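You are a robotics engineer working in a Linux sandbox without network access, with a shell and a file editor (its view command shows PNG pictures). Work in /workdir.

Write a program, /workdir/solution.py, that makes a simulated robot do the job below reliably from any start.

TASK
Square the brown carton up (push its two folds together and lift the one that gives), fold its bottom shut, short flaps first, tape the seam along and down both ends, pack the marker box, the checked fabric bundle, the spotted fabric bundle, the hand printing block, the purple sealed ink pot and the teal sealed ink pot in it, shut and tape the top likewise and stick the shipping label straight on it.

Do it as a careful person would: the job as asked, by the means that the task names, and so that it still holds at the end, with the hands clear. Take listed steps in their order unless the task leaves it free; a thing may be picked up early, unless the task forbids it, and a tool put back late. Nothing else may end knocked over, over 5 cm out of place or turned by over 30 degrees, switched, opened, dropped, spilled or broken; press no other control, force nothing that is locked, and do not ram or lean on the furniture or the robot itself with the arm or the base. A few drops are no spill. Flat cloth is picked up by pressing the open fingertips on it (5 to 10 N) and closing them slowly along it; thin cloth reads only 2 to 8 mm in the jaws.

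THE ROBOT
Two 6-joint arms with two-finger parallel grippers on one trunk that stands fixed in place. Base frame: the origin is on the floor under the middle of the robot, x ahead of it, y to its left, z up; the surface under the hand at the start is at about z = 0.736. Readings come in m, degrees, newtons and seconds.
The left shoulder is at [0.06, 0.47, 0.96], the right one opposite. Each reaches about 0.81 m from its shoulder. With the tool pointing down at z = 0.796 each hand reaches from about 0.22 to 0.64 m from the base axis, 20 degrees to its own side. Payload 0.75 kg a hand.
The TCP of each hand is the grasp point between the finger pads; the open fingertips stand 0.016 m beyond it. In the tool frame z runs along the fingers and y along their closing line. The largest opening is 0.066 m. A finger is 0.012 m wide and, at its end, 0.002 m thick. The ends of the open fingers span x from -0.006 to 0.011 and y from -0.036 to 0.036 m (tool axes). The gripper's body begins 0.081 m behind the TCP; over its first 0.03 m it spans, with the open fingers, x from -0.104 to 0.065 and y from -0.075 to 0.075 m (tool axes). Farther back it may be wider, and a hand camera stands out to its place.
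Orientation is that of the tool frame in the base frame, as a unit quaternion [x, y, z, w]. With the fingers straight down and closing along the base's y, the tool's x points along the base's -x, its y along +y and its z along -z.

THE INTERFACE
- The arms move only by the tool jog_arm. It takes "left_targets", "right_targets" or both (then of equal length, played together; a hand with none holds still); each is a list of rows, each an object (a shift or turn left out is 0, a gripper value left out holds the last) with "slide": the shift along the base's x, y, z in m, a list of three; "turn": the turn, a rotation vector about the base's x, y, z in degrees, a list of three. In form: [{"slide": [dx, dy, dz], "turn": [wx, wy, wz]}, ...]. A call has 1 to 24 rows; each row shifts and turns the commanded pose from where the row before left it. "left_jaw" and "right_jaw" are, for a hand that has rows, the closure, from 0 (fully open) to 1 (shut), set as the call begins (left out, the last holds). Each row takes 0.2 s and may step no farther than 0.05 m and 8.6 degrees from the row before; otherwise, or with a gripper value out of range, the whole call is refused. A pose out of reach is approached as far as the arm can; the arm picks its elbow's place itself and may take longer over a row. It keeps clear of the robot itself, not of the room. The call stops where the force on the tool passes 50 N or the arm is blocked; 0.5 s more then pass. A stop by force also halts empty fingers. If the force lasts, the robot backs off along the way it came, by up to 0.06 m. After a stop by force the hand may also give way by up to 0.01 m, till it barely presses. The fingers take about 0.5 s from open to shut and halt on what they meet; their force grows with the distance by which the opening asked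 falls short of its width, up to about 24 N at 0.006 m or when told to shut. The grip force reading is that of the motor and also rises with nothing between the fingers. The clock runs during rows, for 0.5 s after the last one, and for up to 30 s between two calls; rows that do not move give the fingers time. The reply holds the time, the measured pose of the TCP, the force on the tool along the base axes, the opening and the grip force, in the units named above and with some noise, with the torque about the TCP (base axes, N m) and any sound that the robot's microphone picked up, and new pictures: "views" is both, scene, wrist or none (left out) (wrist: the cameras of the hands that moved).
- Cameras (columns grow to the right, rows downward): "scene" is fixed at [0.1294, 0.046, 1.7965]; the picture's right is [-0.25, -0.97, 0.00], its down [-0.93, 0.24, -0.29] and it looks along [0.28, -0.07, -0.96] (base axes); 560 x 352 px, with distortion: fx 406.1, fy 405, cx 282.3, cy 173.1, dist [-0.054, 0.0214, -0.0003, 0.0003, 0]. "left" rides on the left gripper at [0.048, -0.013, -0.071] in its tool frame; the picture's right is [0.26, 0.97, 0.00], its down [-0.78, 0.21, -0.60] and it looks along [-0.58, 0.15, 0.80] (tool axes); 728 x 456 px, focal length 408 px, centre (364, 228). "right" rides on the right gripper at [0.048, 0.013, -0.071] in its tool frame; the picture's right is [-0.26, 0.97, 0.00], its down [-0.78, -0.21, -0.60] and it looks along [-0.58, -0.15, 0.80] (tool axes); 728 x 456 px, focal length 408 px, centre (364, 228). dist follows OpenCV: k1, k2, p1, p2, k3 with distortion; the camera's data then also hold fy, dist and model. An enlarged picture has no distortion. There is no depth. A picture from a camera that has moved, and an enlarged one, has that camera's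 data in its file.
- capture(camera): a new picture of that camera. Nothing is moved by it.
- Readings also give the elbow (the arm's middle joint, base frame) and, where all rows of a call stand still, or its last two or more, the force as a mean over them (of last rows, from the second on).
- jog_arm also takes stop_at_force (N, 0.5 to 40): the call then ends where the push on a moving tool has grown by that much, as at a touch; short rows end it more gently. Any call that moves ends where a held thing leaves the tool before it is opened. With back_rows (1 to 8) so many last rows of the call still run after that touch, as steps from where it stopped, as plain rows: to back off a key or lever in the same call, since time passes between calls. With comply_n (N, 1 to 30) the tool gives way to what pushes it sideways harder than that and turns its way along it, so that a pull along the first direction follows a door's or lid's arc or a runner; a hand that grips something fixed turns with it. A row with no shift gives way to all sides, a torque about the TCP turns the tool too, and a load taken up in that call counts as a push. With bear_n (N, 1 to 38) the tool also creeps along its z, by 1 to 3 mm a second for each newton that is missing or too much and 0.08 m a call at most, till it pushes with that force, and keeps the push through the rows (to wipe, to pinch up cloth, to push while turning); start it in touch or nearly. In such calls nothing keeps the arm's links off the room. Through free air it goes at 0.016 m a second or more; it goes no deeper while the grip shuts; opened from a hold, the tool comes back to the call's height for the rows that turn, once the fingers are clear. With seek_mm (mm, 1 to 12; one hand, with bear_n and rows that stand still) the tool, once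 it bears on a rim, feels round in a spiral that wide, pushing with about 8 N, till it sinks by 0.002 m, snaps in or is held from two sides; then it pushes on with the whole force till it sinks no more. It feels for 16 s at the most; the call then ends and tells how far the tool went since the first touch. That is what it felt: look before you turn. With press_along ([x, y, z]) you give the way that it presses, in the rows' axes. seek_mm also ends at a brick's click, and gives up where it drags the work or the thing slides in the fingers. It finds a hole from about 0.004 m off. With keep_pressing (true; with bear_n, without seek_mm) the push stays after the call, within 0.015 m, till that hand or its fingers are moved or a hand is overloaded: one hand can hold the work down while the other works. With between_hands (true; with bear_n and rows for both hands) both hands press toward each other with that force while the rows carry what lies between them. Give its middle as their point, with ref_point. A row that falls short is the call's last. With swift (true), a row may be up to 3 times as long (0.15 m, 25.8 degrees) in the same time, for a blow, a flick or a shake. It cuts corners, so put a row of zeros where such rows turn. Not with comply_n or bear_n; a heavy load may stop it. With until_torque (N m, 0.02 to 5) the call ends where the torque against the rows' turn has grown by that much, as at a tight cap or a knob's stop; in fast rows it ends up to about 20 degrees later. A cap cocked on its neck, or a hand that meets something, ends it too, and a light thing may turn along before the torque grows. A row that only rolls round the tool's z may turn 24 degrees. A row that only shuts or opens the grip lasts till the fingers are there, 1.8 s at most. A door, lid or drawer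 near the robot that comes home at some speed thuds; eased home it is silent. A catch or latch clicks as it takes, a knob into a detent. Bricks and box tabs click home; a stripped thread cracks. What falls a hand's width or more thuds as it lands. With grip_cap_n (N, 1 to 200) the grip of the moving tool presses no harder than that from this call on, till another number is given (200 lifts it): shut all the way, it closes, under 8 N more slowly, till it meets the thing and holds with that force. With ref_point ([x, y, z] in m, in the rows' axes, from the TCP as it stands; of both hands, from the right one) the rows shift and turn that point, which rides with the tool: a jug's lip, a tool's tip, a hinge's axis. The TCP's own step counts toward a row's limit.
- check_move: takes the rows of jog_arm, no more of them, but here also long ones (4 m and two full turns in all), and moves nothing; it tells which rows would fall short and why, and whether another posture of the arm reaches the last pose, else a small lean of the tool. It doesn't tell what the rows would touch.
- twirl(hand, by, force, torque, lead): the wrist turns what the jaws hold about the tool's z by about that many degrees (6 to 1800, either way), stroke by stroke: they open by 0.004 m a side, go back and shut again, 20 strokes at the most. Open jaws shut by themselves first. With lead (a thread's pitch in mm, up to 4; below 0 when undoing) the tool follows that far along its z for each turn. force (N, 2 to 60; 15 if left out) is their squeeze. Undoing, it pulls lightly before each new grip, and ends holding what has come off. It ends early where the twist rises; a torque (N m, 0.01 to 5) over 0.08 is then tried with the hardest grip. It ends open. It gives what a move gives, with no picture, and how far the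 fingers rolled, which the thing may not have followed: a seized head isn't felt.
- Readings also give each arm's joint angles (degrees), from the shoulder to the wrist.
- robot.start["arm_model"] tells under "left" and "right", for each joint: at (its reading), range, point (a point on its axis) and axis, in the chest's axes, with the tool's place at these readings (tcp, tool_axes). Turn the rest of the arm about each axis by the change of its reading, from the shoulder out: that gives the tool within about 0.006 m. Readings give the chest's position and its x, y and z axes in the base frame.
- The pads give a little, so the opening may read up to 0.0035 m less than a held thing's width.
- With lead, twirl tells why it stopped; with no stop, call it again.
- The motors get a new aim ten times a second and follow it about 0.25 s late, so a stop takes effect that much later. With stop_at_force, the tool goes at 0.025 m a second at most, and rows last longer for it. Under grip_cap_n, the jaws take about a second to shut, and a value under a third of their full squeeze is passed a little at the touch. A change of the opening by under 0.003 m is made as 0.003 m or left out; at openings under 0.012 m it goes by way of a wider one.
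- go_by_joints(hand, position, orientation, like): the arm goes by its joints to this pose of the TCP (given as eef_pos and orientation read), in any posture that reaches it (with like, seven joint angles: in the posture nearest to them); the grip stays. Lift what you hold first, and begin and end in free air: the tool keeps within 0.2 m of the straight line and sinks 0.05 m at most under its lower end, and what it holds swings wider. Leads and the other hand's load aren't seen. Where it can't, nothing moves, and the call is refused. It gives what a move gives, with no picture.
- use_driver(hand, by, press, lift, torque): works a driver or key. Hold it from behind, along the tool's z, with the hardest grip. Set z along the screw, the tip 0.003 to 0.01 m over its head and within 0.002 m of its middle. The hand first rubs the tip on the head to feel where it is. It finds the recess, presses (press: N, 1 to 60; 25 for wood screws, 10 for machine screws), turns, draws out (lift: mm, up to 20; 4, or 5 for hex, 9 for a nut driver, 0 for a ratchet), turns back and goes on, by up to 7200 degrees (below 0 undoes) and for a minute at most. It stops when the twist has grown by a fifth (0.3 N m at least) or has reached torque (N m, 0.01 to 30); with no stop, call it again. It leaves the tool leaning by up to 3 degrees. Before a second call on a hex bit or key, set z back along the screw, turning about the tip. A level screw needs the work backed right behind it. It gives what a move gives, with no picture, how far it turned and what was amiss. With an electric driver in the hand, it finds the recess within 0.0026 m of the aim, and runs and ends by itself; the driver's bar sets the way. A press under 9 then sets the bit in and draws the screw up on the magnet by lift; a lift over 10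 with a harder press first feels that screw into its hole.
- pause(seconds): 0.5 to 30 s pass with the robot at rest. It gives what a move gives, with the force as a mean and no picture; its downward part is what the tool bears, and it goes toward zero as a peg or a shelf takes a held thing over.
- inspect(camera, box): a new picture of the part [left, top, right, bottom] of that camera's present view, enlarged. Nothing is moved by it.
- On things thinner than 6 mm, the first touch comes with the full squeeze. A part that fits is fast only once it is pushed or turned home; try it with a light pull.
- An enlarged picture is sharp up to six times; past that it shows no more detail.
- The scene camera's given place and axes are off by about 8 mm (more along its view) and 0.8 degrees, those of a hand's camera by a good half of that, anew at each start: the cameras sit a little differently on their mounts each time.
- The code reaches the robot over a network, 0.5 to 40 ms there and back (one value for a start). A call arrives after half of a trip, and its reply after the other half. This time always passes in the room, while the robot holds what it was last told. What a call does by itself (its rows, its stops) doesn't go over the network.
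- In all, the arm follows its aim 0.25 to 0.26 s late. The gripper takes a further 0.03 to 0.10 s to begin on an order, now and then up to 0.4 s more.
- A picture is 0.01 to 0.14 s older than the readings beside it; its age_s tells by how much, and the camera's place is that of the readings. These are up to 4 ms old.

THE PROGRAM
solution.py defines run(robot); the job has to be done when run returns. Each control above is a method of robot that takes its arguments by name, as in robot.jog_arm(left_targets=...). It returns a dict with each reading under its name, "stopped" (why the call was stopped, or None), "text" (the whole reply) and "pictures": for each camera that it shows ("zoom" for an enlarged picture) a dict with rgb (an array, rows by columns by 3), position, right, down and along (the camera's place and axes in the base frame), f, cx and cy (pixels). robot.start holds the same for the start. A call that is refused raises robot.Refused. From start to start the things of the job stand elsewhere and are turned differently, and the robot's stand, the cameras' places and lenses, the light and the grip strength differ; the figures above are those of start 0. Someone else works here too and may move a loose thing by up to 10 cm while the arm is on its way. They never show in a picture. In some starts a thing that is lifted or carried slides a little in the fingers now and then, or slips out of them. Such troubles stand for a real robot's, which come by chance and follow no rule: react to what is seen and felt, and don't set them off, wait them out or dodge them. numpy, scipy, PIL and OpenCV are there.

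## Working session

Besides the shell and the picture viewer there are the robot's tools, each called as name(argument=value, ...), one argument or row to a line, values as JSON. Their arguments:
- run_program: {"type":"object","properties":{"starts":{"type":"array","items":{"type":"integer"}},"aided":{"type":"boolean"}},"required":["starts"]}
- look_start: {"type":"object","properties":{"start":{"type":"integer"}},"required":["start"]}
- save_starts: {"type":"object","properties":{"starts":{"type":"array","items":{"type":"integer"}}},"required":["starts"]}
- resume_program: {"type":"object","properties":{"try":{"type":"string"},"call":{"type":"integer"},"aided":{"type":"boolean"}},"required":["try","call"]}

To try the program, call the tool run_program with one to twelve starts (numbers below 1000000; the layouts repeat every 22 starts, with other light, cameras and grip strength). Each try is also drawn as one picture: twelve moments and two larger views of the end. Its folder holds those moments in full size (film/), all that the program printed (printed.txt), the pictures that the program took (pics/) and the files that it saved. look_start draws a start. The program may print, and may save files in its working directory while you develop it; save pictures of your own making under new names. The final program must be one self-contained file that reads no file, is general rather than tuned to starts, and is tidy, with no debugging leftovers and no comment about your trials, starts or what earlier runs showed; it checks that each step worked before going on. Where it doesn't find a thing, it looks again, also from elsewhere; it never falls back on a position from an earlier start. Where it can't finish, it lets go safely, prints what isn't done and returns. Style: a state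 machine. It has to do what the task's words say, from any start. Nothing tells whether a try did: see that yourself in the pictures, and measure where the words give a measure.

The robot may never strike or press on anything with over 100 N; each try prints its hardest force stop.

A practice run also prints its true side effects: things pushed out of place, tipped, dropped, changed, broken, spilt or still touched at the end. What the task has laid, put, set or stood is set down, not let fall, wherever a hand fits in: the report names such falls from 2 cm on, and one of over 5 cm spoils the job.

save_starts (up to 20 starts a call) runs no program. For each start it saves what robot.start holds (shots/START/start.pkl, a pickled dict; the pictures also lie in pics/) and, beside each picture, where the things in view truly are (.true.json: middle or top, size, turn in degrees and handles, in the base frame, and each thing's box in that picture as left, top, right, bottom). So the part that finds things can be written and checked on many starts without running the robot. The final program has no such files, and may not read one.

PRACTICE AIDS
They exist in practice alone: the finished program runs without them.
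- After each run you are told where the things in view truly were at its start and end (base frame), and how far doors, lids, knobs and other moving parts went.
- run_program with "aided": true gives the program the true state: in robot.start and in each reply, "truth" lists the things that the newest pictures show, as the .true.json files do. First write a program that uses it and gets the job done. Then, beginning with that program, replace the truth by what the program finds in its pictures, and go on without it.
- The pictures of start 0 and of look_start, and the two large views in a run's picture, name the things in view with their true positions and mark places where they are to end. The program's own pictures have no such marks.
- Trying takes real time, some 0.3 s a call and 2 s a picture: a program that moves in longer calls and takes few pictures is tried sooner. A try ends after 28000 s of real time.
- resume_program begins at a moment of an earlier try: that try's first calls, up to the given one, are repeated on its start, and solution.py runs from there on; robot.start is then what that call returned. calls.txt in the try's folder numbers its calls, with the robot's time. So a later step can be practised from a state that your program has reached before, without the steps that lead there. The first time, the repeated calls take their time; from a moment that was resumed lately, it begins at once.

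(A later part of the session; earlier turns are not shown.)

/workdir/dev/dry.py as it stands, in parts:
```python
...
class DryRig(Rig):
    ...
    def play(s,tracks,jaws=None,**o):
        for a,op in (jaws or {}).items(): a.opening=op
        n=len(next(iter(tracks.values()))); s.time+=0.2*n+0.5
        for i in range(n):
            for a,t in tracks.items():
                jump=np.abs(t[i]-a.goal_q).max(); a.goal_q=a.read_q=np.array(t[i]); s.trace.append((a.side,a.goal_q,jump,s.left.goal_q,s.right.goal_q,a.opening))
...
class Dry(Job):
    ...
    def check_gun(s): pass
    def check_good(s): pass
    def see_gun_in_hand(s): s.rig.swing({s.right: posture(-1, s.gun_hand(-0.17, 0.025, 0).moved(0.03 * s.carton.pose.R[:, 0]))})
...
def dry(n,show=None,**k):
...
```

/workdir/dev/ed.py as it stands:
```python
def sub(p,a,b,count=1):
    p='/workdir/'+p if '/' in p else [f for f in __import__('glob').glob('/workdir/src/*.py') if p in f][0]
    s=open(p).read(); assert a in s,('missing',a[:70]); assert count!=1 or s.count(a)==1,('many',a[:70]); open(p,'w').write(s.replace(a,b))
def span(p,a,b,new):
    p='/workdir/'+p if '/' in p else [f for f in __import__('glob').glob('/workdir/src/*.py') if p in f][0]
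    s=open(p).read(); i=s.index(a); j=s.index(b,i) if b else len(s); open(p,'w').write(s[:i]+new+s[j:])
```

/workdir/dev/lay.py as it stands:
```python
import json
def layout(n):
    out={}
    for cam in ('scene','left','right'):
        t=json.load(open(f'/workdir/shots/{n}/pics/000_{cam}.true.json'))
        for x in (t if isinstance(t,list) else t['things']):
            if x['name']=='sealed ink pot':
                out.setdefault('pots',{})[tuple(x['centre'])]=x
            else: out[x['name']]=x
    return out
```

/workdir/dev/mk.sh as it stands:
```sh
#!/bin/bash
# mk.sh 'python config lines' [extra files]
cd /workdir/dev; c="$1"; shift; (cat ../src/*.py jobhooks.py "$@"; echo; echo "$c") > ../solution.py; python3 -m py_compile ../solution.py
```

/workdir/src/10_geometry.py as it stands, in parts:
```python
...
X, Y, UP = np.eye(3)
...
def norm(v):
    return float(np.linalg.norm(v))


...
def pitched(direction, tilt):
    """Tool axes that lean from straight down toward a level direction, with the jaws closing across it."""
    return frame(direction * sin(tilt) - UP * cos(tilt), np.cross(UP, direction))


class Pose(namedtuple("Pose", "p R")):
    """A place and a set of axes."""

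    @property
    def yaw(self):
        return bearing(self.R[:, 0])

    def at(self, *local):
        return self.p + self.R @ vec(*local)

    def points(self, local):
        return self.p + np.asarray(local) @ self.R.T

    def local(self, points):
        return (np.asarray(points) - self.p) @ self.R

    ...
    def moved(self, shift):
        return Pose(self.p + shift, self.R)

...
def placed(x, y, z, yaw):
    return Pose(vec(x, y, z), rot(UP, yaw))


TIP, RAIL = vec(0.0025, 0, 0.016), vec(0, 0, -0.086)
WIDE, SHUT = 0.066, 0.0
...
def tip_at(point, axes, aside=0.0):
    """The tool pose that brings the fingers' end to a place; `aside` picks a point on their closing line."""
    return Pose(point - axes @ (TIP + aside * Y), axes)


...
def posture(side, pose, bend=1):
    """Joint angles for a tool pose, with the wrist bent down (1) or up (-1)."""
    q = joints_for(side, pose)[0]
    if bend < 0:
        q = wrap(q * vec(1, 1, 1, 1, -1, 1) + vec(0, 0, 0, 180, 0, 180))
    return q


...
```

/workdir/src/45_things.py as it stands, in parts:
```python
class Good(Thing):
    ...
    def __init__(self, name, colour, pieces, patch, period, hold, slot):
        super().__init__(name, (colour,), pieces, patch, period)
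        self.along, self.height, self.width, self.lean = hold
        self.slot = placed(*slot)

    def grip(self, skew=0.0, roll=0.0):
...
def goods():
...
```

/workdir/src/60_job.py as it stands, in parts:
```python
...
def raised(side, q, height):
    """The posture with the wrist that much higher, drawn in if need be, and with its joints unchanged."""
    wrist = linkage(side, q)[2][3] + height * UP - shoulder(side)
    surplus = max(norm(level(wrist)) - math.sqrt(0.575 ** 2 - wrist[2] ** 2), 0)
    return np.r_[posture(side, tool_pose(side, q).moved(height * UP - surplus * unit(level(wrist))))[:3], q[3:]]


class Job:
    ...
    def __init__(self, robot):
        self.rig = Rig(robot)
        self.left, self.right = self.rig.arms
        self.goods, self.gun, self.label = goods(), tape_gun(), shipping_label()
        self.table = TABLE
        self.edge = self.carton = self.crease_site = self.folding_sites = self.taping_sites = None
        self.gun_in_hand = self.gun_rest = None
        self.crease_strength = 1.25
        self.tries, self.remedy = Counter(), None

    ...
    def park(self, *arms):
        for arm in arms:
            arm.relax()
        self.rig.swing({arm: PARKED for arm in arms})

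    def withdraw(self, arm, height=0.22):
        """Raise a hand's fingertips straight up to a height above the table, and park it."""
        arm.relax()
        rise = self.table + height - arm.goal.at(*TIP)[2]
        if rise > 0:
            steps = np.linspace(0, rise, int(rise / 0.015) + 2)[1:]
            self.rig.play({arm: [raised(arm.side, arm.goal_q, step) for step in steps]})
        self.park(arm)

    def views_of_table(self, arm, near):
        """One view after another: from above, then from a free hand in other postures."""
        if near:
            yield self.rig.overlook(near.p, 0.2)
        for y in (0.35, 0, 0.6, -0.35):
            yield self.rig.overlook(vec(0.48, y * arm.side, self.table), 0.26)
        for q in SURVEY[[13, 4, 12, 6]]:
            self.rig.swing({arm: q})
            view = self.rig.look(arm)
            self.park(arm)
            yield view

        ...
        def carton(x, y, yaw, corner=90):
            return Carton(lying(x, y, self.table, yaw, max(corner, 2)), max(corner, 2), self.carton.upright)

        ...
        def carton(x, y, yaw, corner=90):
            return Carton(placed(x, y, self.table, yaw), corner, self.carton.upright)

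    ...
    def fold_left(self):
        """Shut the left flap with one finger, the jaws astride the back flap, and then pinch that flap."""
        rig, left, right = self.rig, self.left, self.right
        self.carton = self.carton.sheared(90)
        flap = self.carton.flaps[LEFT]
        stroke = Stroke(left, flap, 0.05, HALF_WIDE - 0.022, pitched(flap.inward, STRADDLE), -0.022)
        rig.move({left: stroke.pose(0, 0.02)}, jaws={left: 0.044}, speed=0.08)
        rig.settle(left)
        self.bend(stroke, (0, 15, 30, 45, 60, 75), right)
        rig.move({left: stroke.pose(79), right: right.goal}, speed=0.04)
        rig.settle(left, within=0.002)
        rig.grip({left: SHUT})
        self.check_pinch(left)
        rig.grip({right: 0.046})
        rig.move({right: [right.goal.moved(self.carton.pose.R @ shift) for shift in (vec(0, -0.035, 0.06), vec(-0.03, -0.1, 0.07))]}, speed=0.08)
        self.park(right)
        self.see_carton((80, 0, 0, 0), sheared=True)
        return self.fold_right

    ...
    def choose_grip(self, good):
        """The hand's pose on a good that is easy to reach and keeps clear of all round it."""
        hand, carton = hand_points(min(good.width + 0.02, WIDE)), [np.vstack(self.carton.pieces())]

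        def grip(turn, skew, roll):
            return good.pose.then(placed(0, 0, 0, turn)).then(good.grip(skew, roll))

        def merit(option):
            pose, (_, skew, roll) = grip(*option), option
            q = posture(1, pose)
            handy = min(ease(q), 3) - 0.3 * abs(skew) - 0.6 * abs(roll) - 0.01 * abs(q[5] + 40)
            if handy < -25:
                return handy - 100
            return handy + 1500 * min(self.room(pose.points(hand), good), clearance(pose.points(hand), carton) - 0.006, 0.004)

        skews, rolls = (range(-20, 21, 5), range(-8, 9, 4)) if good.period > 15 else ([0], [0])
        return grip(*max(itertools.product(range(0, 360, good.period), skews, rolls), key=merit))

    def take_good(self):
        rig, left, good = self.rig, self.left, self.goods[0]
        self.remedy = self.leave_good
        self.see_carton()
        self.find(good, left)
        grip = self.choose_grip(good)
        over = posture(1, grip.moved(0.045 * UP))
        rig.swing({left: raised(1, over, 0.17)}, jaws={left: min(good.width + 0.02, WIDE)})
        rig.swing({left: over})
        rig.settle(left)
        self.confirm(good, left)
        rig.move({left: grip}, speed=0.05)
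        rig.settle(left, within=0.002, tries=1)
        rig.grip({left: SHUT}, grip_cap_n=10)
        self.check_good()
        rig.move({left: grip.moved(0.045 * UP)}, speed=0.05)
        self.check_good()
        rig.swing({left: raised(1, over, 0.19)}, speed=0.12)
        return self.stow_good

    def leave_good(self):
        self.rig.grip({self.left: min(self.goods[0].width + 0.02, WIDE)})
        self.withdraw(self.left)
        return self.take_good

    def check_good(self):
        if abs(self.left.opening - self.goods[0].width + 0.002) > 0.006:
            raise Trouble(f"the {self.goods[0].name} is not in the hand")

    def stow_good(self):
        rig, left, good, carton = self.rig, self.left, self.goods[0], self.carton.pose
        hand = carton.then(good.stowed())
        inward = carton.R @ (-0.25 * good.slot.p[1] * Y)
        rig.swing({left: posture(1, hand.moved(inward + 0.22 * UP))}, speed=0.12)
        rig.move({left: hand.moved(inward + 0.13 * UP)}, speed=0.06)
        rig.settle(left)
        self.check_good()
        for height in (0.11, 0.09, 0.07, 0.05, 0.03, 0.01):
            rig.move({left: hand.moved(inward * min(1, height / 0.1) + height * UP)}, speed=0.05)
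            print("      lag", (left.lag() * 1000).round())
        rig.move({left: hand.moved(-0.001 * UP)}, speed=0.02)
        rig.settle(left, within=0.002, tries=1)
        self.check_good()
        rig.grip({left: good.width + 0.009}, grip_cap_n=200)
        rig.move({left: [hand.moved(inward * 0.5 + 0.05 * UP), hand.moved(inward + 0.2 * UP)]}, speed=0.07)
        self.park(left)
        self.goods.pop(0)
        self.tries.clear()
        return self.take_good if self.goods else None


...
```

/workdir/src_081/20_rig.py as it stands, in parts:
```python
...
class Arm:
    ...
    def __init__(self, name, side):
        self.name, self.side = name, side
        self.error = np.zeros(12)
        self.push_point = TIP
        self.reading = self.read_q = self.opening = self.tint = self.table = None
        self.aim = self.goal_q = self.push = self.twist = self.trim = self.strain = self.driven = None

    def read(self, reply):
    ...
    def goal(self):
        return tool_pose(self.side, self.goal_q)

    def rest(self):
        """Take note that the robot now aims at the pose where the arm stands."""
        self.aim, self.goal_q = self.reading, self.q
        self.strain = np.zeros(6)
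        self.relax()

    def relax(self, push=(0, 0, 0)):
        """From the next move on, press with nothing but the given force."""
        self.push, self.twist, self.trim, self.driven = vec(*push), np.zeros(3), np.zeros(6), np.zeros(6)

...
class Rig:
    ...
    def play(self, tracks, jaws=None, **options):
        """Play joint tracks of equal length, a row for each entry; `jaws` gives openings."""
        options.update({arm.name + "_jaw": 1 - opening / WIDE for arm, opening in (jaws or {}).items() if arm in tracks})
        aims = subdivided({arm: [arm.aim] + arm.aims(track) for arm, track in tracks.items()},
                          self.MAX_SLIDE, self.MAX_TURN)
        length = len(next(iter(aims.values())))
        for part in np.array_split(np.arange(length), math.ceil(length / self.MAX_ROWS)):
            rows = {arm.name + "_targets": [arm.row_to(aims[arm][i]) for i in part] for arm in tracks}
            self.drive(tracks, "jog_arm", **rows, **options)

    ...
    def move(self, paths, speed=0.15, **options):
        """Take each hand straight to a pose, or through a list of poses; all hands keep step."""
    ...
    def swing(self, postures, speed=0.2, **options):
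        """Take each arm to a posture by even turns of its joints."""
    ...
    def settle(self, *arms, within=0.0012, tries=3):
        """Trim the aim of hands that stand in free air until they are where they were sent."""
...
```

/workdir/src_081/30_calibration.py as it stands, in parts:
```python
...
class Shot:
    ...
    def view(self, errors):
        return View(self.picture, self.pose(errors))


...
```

```bash
cd /workdir; cat > tmp/e.py <<'EOF'
exec(open('/workdir/dev/ed.py').read())
sub('20_','''        options.update({arm.name + "_jaw": 1 - opening / WIDE for arm, opening in (jaws or {}).items() if arm in tracks})
''','''        for arm in tracks.keys() & (jaws or {}):
            arm.jaw, options[arm.name + "_jaw"] = jaws[arm], 1 - jaws[arm] / WIDE
''')
sub('20_','''        self.push_point = TIP
''','''        self.push_point, self.jaw = TIP, WIDE
''')
sub('20_','''    def rest(self):''','''    @property
    def holds(self):
        return self.jaw == SHUT and self.opening > 0.0012

    def rest(self):''')
sub('45_','''        self.slot = placed(*slot)
''','''        self.slot, self.gape = placed(*slot), min(self.width + 0.02, WIDE)
''')
sub('60_','min(good.width + 0.02, WIDE)','good.gape',0)
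sub('60_','''        grip = self.choose_grip(good)
''','''        grip = self.pick = self.choose_grip(good)
''')
sub('60_','self.gun_rest = None','self.gun_rest = self.pick = None')
span('60_','    def withdraw','    def views_of_table','''    def rise(self, arm, height=0.23):
        """Raise a hand's fingertips straight up to a height above the table."""
        arm.relax()
        rise = self.table + height - arm.goal.at(*TIP)[2]
        if rise > 0:
            steps = np.linspace(0, rise, int(rise / 0.015) + 2)[1:]
            self.rig.play({arm: [raised(arm.side, arm.goal_q, step) for step in steps]})

''')
span('60_','    def leave_good','    def check_good','''    def leave_good(self):
        """Put back what the left hand still holds, and clear the view."""
        rig, left = self.rig, self.left
        if left.holds:
            if norm(left.goal.p - self.pick.p) > 0.06:
                over = posture(1, self.pick.moved(0.045 * UP))
                self.rise(left)
                rig.swing({left: raised(1, over, 0.19)}, speed=0.12)
                rig.swing({left: over}, speed=0.12)
            rig.move({left: self.pick}, speed=0.04)
            rig.grip({left: self.goods[0].gape})
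        self.rise(left)
        self.park(left)
        return self.take_good

''')
span('60_','''        inward = carton.R''','''        rig.settle(left)
        self.check_good()
        for height''','''        inward = carton.R @ (-0.25 * good.slot.p[1] * Y)
        entry = tip_at(carton.at(0, 0.025 - good.along, 0.23), carton.R @ pitched(-Y, good.lean + 12))
        rig.swing({left: posture(1, entry)}, speed=0.12)
        rig.move({left: hand.moved(inward + 0.12 * UP)}, speed=0.06)
''')
sub('60_','(0.11, 0.09, 0.07, 0.05, 0.03, 0.01)','(0.09, 0.07, 0.05, 0.03, 0.01)')
sub('60_','hand.moved(inward + 0.2 * UP)]','hand.moved(inward + 0.12 * UP), entry]')
EOF
python3 tmp/e.py; cat > dev/t2.py <<'EOF'
exec(open('/workdir/dev/dry.py').read())
dry(1,('stow_good',)); dry(13,('stow_good','stand_up','turn_straight','lay_over','let_go'))
for n in range(20): dry(n,())
EOF
python3 dev/t2.py; dev/mk.sh "SNAPS=('stow_good',); RESUME=('090_start1','take_good3')
def patch(j):
    j.goods=goods()[2:]; j.left.jaw=j.right.jaw=WIDE
    for g in j.goods: j.find(g,j.left)"
```

```text
      lag [0. 0. 0.]
      lag [0. 0. 0.]
      lag [0. 0. 0.]
      lag [0. 0. 0.]
      lag [0. 0. 0.]
1 stow_good      t=382 | L q2 50 q4 22 rng 22 jump 5
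      lag [0. 0. 0.]
      lag [0. 0. 0.]
      lag [0. 0. 0.]
      lag [0. 0. 0.]
      lag [0. 0. 0.]
1 stow_good      t=415 | L q2 50 q4 40 rng 22 jump 4
      lag [0. 0. 0.]
      lag [0. 0. 0.]
      lag [0. 0. 0.]
      lag [0. 0. 0.]
      lag [0. 0. 0.]
1 stow_good      t=449 | L q2 42 q4 55 rng 13 jump 4
      lag [0. 0. 0.]
      lag [0. 0. 0.]
      lag [0. 0. 0.]
      lag [0. 0. 0.]
      lag [0. 0. 0.]
1 stow_good      t=482 | L q2 63 q4 39 rng 22 jump 4
      lag [0. 0. 0.]
      lag [0. 0. 0.]
      lag [0. 0. 0.]
      lag [0. 0. 0.]
      lag [0. 0. 0.]
1 stow_good      t=516 | L q2 52 q4 38 rng 9 jump 5
      lag [0. 0. 0.]
      lag [0. 0. 0.]
      lag [0. 0. 0.]
      lag [0. 0. 0.]
      lag [0. 0. 0.]
1 stow_good      t=549 | L q2 61 q4 30 rng 16 jump 4
13 stand_up       t=59 | R q2 48 q4 12 rng 31 jump 8 wrist [ 0.18 -0.2   0.91]
13 turn_straight  t=279 | L q2 75 q4 36 rng 26 jump 5 | R q2 89 q4 40 rng 26 jump 5
13 lay_over       t=317 | L q2 107 q4 12 rng 26 jump 8 | R q2 112 q4 12 rng 20 jump 7
13 stand_up       t=340 | R q2 18 q4 12 rng 7 jump 8
13 let_go         t=348 | R q2 45 q4 68 rng 20 jump 8
      lag [0. 0. 0.]
      lag [0. 0. 0.]
      lag [0. 0. 0.]
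      lag [0. 0. 0.]
      lag [0. 0. 0.]
13 stow_good      t=383 | L q2 49 q4 23 rng 22 jump 6
      lag [0. 0. 0.]
      lag [0. 0. 0.]
      lag [0. 0. 0.]
      lag [0. 0. 0.]
      lag [0. 0. 0.]
13 stow_good      t=418 | L q2 45 q4 44 rng 22 jump 4
      lag [0. 0. 0.]
      lag [0. 0. 0.]
      lag [0. 0. 0.]
      lag [0. 0. 0.]
      lag [0. 0. 0.]
13 stow_good      t=452 | L q2 36 q4 60 rng 12 jump 4
      lag [0. 0. 0.]
      lag [0. 0. 0.]
      lag [0. 0. 0.]
      lag [0. 0. 0.]
      lag [0. 0. 0.]
13 stow_good      t=485 | L q2 50 q4 40 rng 22 jump 4
      lag [0. 0. 0.]
      lag [0. 0. 0.]
      lag [0. 0. 0.]
      lag [0. 0. 0.]
      lag [0. 0. 0.]
13 stow_good      t=520 | L q2 48 q4 31 rng 8 jump 6
      lag [0. 0. 0.]
      lag [0. 0. 0.]
      lag [0. 0. 0.]
      lag [0. 0. 0.]
      lag [0. 0. 0.]
13 stow_good      t=553 | L q2 56 q4 29 rng 15 jump 4
      lag [0. 0. 0.]
      lag [0. 0. 0.]
      lag [0. 0. 0.]
      lag [0. 0. 0.]
      lag [0. 0. 0.]
      lag [0. 0. 0.]
      lag [0. 0. 0.]
      lag [0. 0. 0.]
      lag [0. 0. 0.]
      lag [0. 0. 0.]
      lag [0. 0. 0.]
      lag [0. 0. 0.]
      lag [0. 0. 0.]
      lag [0. 0. 0.]
      lag [0. 0. 0.]
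      lag [0. 0. 0.]
      lag [0. 0. 0.]
      lag [0. 0. 0.]
      lag [0. 0. 0.]
      lag [0. 0. 0.]
      lag [0. 0. 0.]
      lag [0. 0. 0.]
      lag [0. 0. 0.]
      lag [0. 0. 0.]
      lag [0. 0. 0.]
      lag [0. 0. 0.]
      lag [0. 0. 0.]
      lag [0. 0. 0.]
      lag [0. 0. 0.]
      lag [0. 0. 0.]
      lag [0. 0. 0.]
      lag [0. 0. 0.]
      lag [0. 0. 0.]
      lag [0. 0. 0.]
      lag [0. 0. 0.]
      lag [0. 0. 0.]
      lag [0. 0. 0.]
      lag [0. 0. 0.]
      lag [0. 0. 0.]
      lag [0. 0. 0.]
      lag [0. 0. 0.]
      lag [0. 0. 0.]
      lag [0. 0. 0.]
      lag [0. 0. 0.]
      lag [0. 0. 0.]
      lag [0. 0. 0.]
      lag [0. 0. 0.]
      lag [0. 0. 0.]
      lag [0. 0. 0.]
      lag [0. 0. 0.]
      lag [0. 0. 0.]
      lag [0. 0. 0.]
      lag [0. 0. 0.]
      lag [0. 0. 0.]
      lag [0. 0. 0.]
      lag [0. 0. 0.]
      lag [0. 0. 0.]
      lag [0. 0. 0.]
      lag [0. 0. 0.]
      lag [0. 0. 0.]
      lag [0. 0. 0.]
      lag [0. 0. 0.]
      lag [0. 0. 0.]
      lag [0. 0. 0.]
      lag [0. 0. 0.]
      lag [0. 0. 0.]
      lag [0. 0. 0.]
      lag [0. 0. 0.]
      lag [0. 0. 0.]
      lag [0. 0. 0.]
      lag [0. 0. 0.]
      lag [0. 0. 0.]
      lag [0. 0. 0.]
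      lag [0. 0. 0.]
      lag [0. 0. 0.]
      lag [0. 0. 0.]
      lag [0. 0. 0.]
      lag [0. 0. 0.]
      lag [0. 0. 0.]
      lag [0. 0. 0.]
      lag [0. 0. 0.]
      lag [0. 0. 0.]
      lag [0. 0. 0.]
      lag [0. 0. 0.]
      lag [0. 0. 0.]
      lag [0. 0. 0.]
      lag [0. 0. 0.]
      lag [0. 0. 0.]
      lag [0. 0. 0.]
      lag [0. 0. 0.]
      lag [0. 0. 0.]
      lag [0. 0. 0.]
      lag [0. 0. 0.]
      lag [0. 0. 0.]
      lag [0. 0. 0.]
      lag [0. 0. 0.]
      lag [0. 0. 0.]
      lag [0. 0. 0.]
      lag [0. 0. 0.]
      lag [0. 0. 0.]
      lag [0. 0. 0.]
      lag [0. 0. 0.]
      lag [0. 0. 0.]
      lag [0. 0. 0.]
      lag [0. 0. 0.]
      lag [0. 0. 0.]
      lag [0. 0. 0.]
      lag [0. 0. 0.]
      lag [0. 0. 0.]
      lag [0. 0. 0.]
      lag [0. 0. 0.]
      lag [0. 0. 0.]
      lag [0. 0. 0.]
      lag [0. 0. 0.]
      lag [0. 0. 0.]
      lag [0. 0. 0.]
      lag [0. 0. 0.]
      lag [0. 0. 0.]
      lag [0. 0. 0.]
      lag [0. 0. 0.]
      lag [0. 0. 0.]
      lag [0. 0. 0.]
      lag [0. 0. 0.]
      lag [0. 0. 0.]
      lag [0. 0. 0.]
      lag [0. 0. 0.]
      lag [0. 0. 0.]
      lag [0. 0. 0.]
      lag [0. 0. 0.]
      lag [0. 0. 0.]
      lag [0. 0. 0.]
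      lag [0. 0. 0.]
      lag [0. 0. 0.]
      lag [0. 0. 0.]
      lag [0. 0. 0.]
      lag [0. 0. 0.]
      lag [0. 0. 0.]
      lag [0. 0. 0.]
      lag [0. 0. 0.]
      lag [0. 0. 0.]
      lag [0. 0. 0.]
      lag [0. 0. 0.]
      lag [0. 0. 0.]
      lag [0. 0. 0.]
      lag [0. 0. 0.]
      lag [0. 0. 0.]
      lag [0. 0. 0.]
      lag [0. 0. 0.]
      lag [0. 0. 0.]
      lag [0. 0. 0.]
      lag [0. 0. 0.]
      lag [0. 0. 0.]
      lag [0. 0. 0.]
      lag [0. 0. 0.]
      lag [0. 0. 0.]
      lag [0. 0. 0.]
      lag [0. 0. 0.]
      lag [0. 0. 0.]
      lag [0. 0. 0.]
      lag [0. 0. 0.]
      lag [0. 0. 0.]
      lag [0. 0. 0.]
      lag [0. 0. 0.]
      lag [0. 0. 0.]
      lag [0. 0. 0.]
      lag [0. 0. 0.]
      lag [0. 0. 0.]
      lag [0. 0. 0.]
      lag [0. 0. 0.]
      lag [0. 0. 0.]
      lag [0. 0. 0.]
      lag [0. 0. 0.]
      lag [0. 0. 0.]
      lag [0. 0. 0.]
      lag [0. 0. 0.]
      lag [0. 0. 0.]
      lag [0. 0. 0.]
      lag [0. 0. 0.]
      lag [0. 0. 0.]
      lag [0. 0. 0.]
      lag [0. 0. 0.]
      lag [0. 0. 0.]
      lag [0. 0. 0.]
      lag [0. 0. 0.]
      lag [0. 0. 0.]
      lag [0. 0. 0.]
      lag [0. 0. 0.]
      lag [0. 0. 0.]
      lag [0. 0. 0.]
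      lag [0. 0. 0.]
      lag [0. 0. 0.]
      lag [0. 0. 0.]
      lag [0. 0. 0.]
      lag [0. 0. 0.]
      lag [0. 0. 0.]
      lag [0. 0. 0.]
      lag [0. 0. 0.]
      lag [0. 0. 0.]
      lag [0. 0. 0.]
      lag [0. 0. 0.]
      lag [0. 0. 0.]
      lag [0. 0. 0.]
      lag [0. 0. 0.]
      lag [0. 0. 0.]
      lag [0. 0. 0.]
      lag [0. 0. 0.]
      lag [0. 0. 0.]
      lag [0. 0. 0.]
      lag [0. 0. 0.]
      lag [0. 0. 0.]
      lag [0. 0. 0.]
      lag [0. 0. 0.]
      lag [0. 0. 0.]
      lag [0. 0. 0.]
      lag [0. 0. 0.]
      lag [0. 0. 0.]
      lag [0. 0. 0.]
      lag [0. 0. 0.]
      lag [0. 0. 0.]
      lag [0. 0. 0.]
      lag [0. 0. 0.]
      lag [0. 0. 0.]
      lag [0. 0. 0.]
      lag [0. 0. 0.]
      lag [0. 0. 0.]
      lag [0. 0. 0.]
      lag [0. 0. 0.]
      lag [0. 0. 0.]
      lag [0. 0. 0.]
      lag [0. 0. 0.]
      lag [0. 0. 0.]
      lag [0. 0. 0.]
      lag [0. 0. 0.]
      lag [0. 0. 0.]
      lag [0. 0. 0.]
      lag [0. 0. 0.]
      lag [0. 0. 0.]
      lag [0. 0. 0.]
      lag [0. 0. 0.]
      lag [0. 0. 0.]
      lag [0. 0. 0.]
      lag [0. 0. 0.]
      lag [0. 0. 0.]
      lag [0. 0. 0.]
      lag [0. 0. 0.]
      lag [0. 0. 0.]
      lag [0. 0. 0.]
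      lag [0. 0. 0.]
      lag [0. 0. 0.]
      lag [0. 0. 0.]
      lag [0. 0. 0.]
      lag [0. 0. 0.]
      lag [0. 0. 0.]
      lag [0. 0. 0.]
      lag [0. 0. 0.]
      lag [0. 0. 0.]
      lag [0. 0. 0.]
      lag [0. 0. 0.]
      lag [0. 0. 0.]
      lag [0. 0. 0.]
      lag [0. 0. 0.]
      lag [0. 0. 0.]
      lag [0. 0. 0.]
      lag [0. 0. 0.]
      lag [0. 0. 0.]
      lag [0. 0. 0.]
      lag [0. 0. 0.]
      lag [0. 0. 0.]
      lag [0. 0. 0.]
      lag [0. 0. 0.]
      lag [0. 0. 0.]
      lag [0. 0. 0.]
      lag [0. 0. 0.]
      lag [0. 0. 0.]
      lag [0. 0. 0.]
      lag [0. 0. 0.]
      lag [0. 0. 0.]
      lag [0. 0. 0.]
      lag [0. 0. 0.]
      lag [0. 0. 0.]
      lag [0. 0. 0.]
      lag [0. 0. 0.]
      lag [0. 0. 0.]
      lag [0. 0. 0.]
      lag [0. 0. 0.]
      lag [0. 0. 0.]
      lag [0. 0. 0.]
      lag [0. 0. 0.]
      lag [0. 0. 0.]
      lag [0. 0. 0.]
      lag [0. 0. 0.]
      lag [0. 0. 0.]
      lag [0. 0. 0.]
      lag [0. 0. 0.]
      lag [0. 0. 0.]
      lag [0. 0. 0.]
      lag [0. 0. 0.]
      lag [0. 0. 0.]
      lag [0. 0. 0.]
      lag [0. 0. 0.]
      lag [0. 0. 0.]
      lag [0. 0. 0.]
      lag [0. 0. 0.]
      lag [0. 0. 0.]
      lag [0. 0. 0.]
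      lag [0. 0. 0.]
      lag [0. 0. 0.]
      lag [0. 0. 0.]
      lag [0. 0. 0.]
      lag [0. 0. 0.]
      lag [0. 0. 0.]
      lag [0. 0. 0.]
      lag [0. 0. 0.]
      lag [0. 0. 0.]
      lag [0. 0. 0.]
      lag [0. 0. 0.]
      lag [0. 0. 0.]
      lag [0. 0. 0.]
      lag [0. 0. 0.]
      lag [0. 0. 0.]
      lag [0. 0. 0.]
      lag [0. 0. 0.]
      lag [0. 0. 0.]
      lag [0. 0. 0.]
      lag [0. 0. 0.]
      lag [0. 0. 0.]
      lag [0. 0. 0.]
      lag [0. 0. 0.]
      lag [0. 0. 0.]
      lag [0. 0. 0.]
      lag [0. 0. 0.]
      lag [0. 0. 0.]
      lag [0. 0. 0.]
      lag [0. 0. 0.]
      lag [0. 0. 0.]
      lag [0. 0. 0.]
      lag [0. 0. 0.]
      lag [0. 0. 0.]
      lag [0. 0. 0.]
      lag [0. 0. 0.]
      lag [0. 0. 0.]
      lag [0. 0. 0.]
      lag [0. 0. 0.]
      lag [0. 0. 0.]
      lag [0. 0. 0.]
      lag [0. 0. 0.]
      lag [0. 0. 0.]
      lag [0. 0. 0.]
      lag [0. 0. 0.]
      lag [0. 0. 0.]
      lag [0. 0. 0.]
      lag [0. 0. 0.]
      lag [0. 0. 0.]
      lag [0. 0. 0.]
      lag [0. 0. 0.]
      lag [0. 0. 0.]
      lag [0. 0. 0.]
      lag [0. 0. 0.]
      lag [0. 0. 0.]
      lag [0. 0. 0.]
      lag [0. 0. 0.]
      lag [0. 0. 0.]
      lag [0. 0. 0.]
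      lag [0. 0. 0.]
      lag [0. 0. 0.]
      lag [0. 0. 0.]
      lag [0. 0. 0.]
      lag [0. 0. 0.]
      lag [0. 0. 0.]
      lag [0. 0. 0.]
      lag [0. 0. 0.]
      lag [0. 0. 0.]
      lag [0. 0. 0.]
      lag [0. 0. 0.]
      lag [0. 0. 0.]
      lag [0. 0. 0.]
      lag [0. 0. 0.]
      lag [0. 0. 0.]
      lag [0. 0. 0.]
      lag [0. 0. 0.]
      lag [0. 0. 0.]
      lag [0. 0. 0.]
      lag [0. 0. 0.]
      lag [0. 0. 0.]
      lag [0. 0. 0.]
      lag [0. 0. 0.]
      lag [0. 0. 0.]
      lag [0. 0. 0.]
      lag [0. 0. 0.]
      lag [0. 0. 0.]
      lag [0. 0. 0.]
      lag [0. 0. 0.]
      lag [0. 0. 0.]
      lag [0. 0. 0.]
      lag [0. 0. 0.]
      lag [0. 0. 0.]
      lag [0. 0. 0.]
      lag [0. 0. 0.]
      lag [0. 0. 0.]
      lag [0. 0. 0.]
      lag [0. 0. 0.]
      lag [0. 0. 0.]
      lag [0. 0. 0.]
      lag [0. 0. 0.]
      lag [0. 0. 0.]
      lag [0. 0. 0.]
      lag [0. 0. 0.]
      lag [0. 0. 0.]
      lag [0. 0. 0.]
      lag [0. 0. 0.]
      lag [0. 0. 0.]
      lag [0. 0. 0.]
      lag [0. 0. 0.]
      lag [0. 0. 0.]
      lag [0. 0. 0.]
      lag [0. 0. 0.]
      lag [0. 0. 0.]
      lag [0. 0. 0.]
      lag [0. 0. 0.]
      lag [0. 0. 0.]
      lag [0. 0. 0.]
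      lag [0. 0. 0.]
      lag [0. 0. 0.]
      lag [0. 0. 0.]
      lag [0. 0. 0.]
      lag [0. 0. 0.]
      lag [0. 0. 0.]
      lag [0. 0. 0.]
      lag [0. 0. 0.]
      lag [0. 0. 0.]
      lag [0. 0. 0.]
      lag [0. 0. 0.]
      lag [0. 0. 0.]
      lag [0. 0. 0.]
      lag [0. 0. 0.]
      lag [0. 0. 0.]
      lag [0. 0. 0.]
      lag [0. 0. 0.]
      lag [0. 0. 0.]
      lag [0. 0. 0.]
      lag [0. 0. 0.]
      lag [0. 0. 0.]
      lag [0. 0. 0.]
      lag [0. 0. 0.]
      lag [0. 0. 0.]
      lag [0. 0. 0.]
      lag [0. 0. 0.]
      lag [0. 0. 0.]
      lag [0. 0. 0.]
      lag [0. 0. 0.]
      lag [0. 0. 0.]
      lag [0. 0. 0.]
      lag [0. 0. 0.]
      lag [0. 0. 0.]
      lag [0. 0. 0.]
      lag [0. 0. 0.]
      lag [0. 0. 0.]
      lag [0. 0. 0.]
      lag [0. 0. 0.]
      lag [0. 0. 0.]
      lag [0. 0. 0.]
      lag [0. 0. 0.]
      lag [0. 0. 0.]
      lag [0. 0. 0.]
      lag [0. 0. 0.]
      lag [0. 0. 0.]
      lag [0. 0. 0.]
      lag [0. 0. 0.]
      lag [0. 0. 0.]
      lag [0. 0. 0.]
      lag [0. 0. 0.]
      lag [0. 0. 0.]
      lag [0. 0. 0.]
      lag [0. 0. 0.]
      lag [0. 0. 0.]
      lag [0. 0. 0.]
      lag [0. 0. 0.]
      lag [0. 0. 0.]
      lag [0. 0. 0.]
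      lag [0. 0. 0.]
      lag [0. 0. 0.]
      lag [0. 0. 0.]
      lag [0. 0. 0.]
      lag [0. 0. 0.]
      lag [0. 0. 0.]
      lag [0. 0. 0.]
      lag [0. 0. 0.]
      lag [0. 0. 0.]
      lag [0. 0. 0.]
      lag [0. 0. 0.]
      lag [0. 0. 0.]
      lag [0. 0. 0.]
      lag [0. 0. 0.]
      lag [0. 0. 0.]
      lag [0. 0. 0.]
      lag [0. 0. 0.]
      lag [0. 0. 0.]
      lag [0. 0. 0.]
      lag [0. 0. 0.]
      lag [0. 0. 0.]
      lag [0. 0. 0.]
      lag [0. 0. 0.]
      lag [0. 0. 0.]
      lag [0. 0. 0.]
      lag [0. 0. 0.]
      lag [0. 0. 0.]
      lag [0. 0. 0.]
      lag [0. 0. 0.]
      lag [0. 0. 0.]
      lag [0. 0. 0.]
      lag [0. 0. 0.]
      lag [0. 0. 0.]
      lag [0. 0. 0.]
      lag [0. 0. 0.]
      lag [0. 0. 0.]
      lag [0. 0. 0.]
      lag [0. 0. 0.]
      lag [0. 0. 0.]
      lag [0. 0. 0.]
      lag [0. 0. 0.]
      lag [0. 0. 0.]
      lag [0. 0. 0.]
      lag [0. 0. 0.]
      lag [0. 0. 0.]
      lag [0. 0. 0.]
      lag [0. 0. 0.]
      lag [0. 0. 0.]
      lag [0. 0. 0.]
      lag [0. 0. 0.]
      lag [0. 0. 0.]
      lag [0. 0. 0.]
      lag [0. 0. 0.]
      lag [0. 0. 0.]
      lag [0. 0. 0.]
      lag [0. 0. 0.]
      lag [0. 0. 0.]
      lag [0. 0. 0.]
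      lag [0. 0. 0.]
      lag [0. 0. 0.]
      lag [0. 0. 0.]
      lag [0. 0. 0.]
      lag [0. 0. 0.]
      lag [0. 0. 0.]
      lag [0. 0. 0.]
      lag [0. 0. 0.]
      lag [0. 0. 0.]
      lag [0. 0. 0.]
      lag [0. 0. 0.]
      lag [0. 0. 0.]
      lag [0. 0. 0.]
      lag [0. 0. 0.]
      lag [0. 0. 0.]
      lag [0. 0. 0.]
      lag [0. 0. 0.]
      lag [0. 0. 0.]
      lag [0. 0. 0.]
      lag [0. 0. 0.]
      lag [0. 0. 0.]
      lag [0. 0. 0.]
      lag [0. 0. 0.]
      lag [0. 0. 0.]
      lag [0. 0. 0.]
      lag [0. 0. 0.]
      lag [0. 0. 0.]
      lag [0. 0. 0.]
      lag [0. 0. 0.]
      lag [0. 0. 0.]
      lag [0. 0. 0.]
      lag [0. 0. 0.]
      lag [0. 0. 0.]
      lag [0. 0. 0.]
      lag [0. 0. 0.]
      lag [0. 0. 0.]
      lag [0. 0. 0.]
      lag [0. 0. 0.]
      lag [0. 0. 0.]
      lag [0. 0. 0.]
      lag [0. 0. 0.]
      lag [0. 0. 0.]
      lag [0. 0. 0.]
      lag [0. 0. 0.]
      lag [0. 0. 0.]
      lag [0. 0. 0.]
      lag [0. 0. 0.]
      lag [0. 0. 0.]
      lag [0. 0. 0.]
      lag [0. 0. 0.]
      lag [0. 0. 0.]
      lag [0. 0. 0.]
      lag [0. 0. 0.]
      lag [0. 0. 0.]
      lag [0. 0. 0.]
      lag [0. 0. 0.]
      lag [0. 0. 0.]
      lag [0. 0. 0.]
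      lag [0. 0. 0.]
      lag [0. 0. 0.]
      lag [0. 0. 0.]
      lag [0. 0. 0.]
      lag [0. 0. 0.]
```

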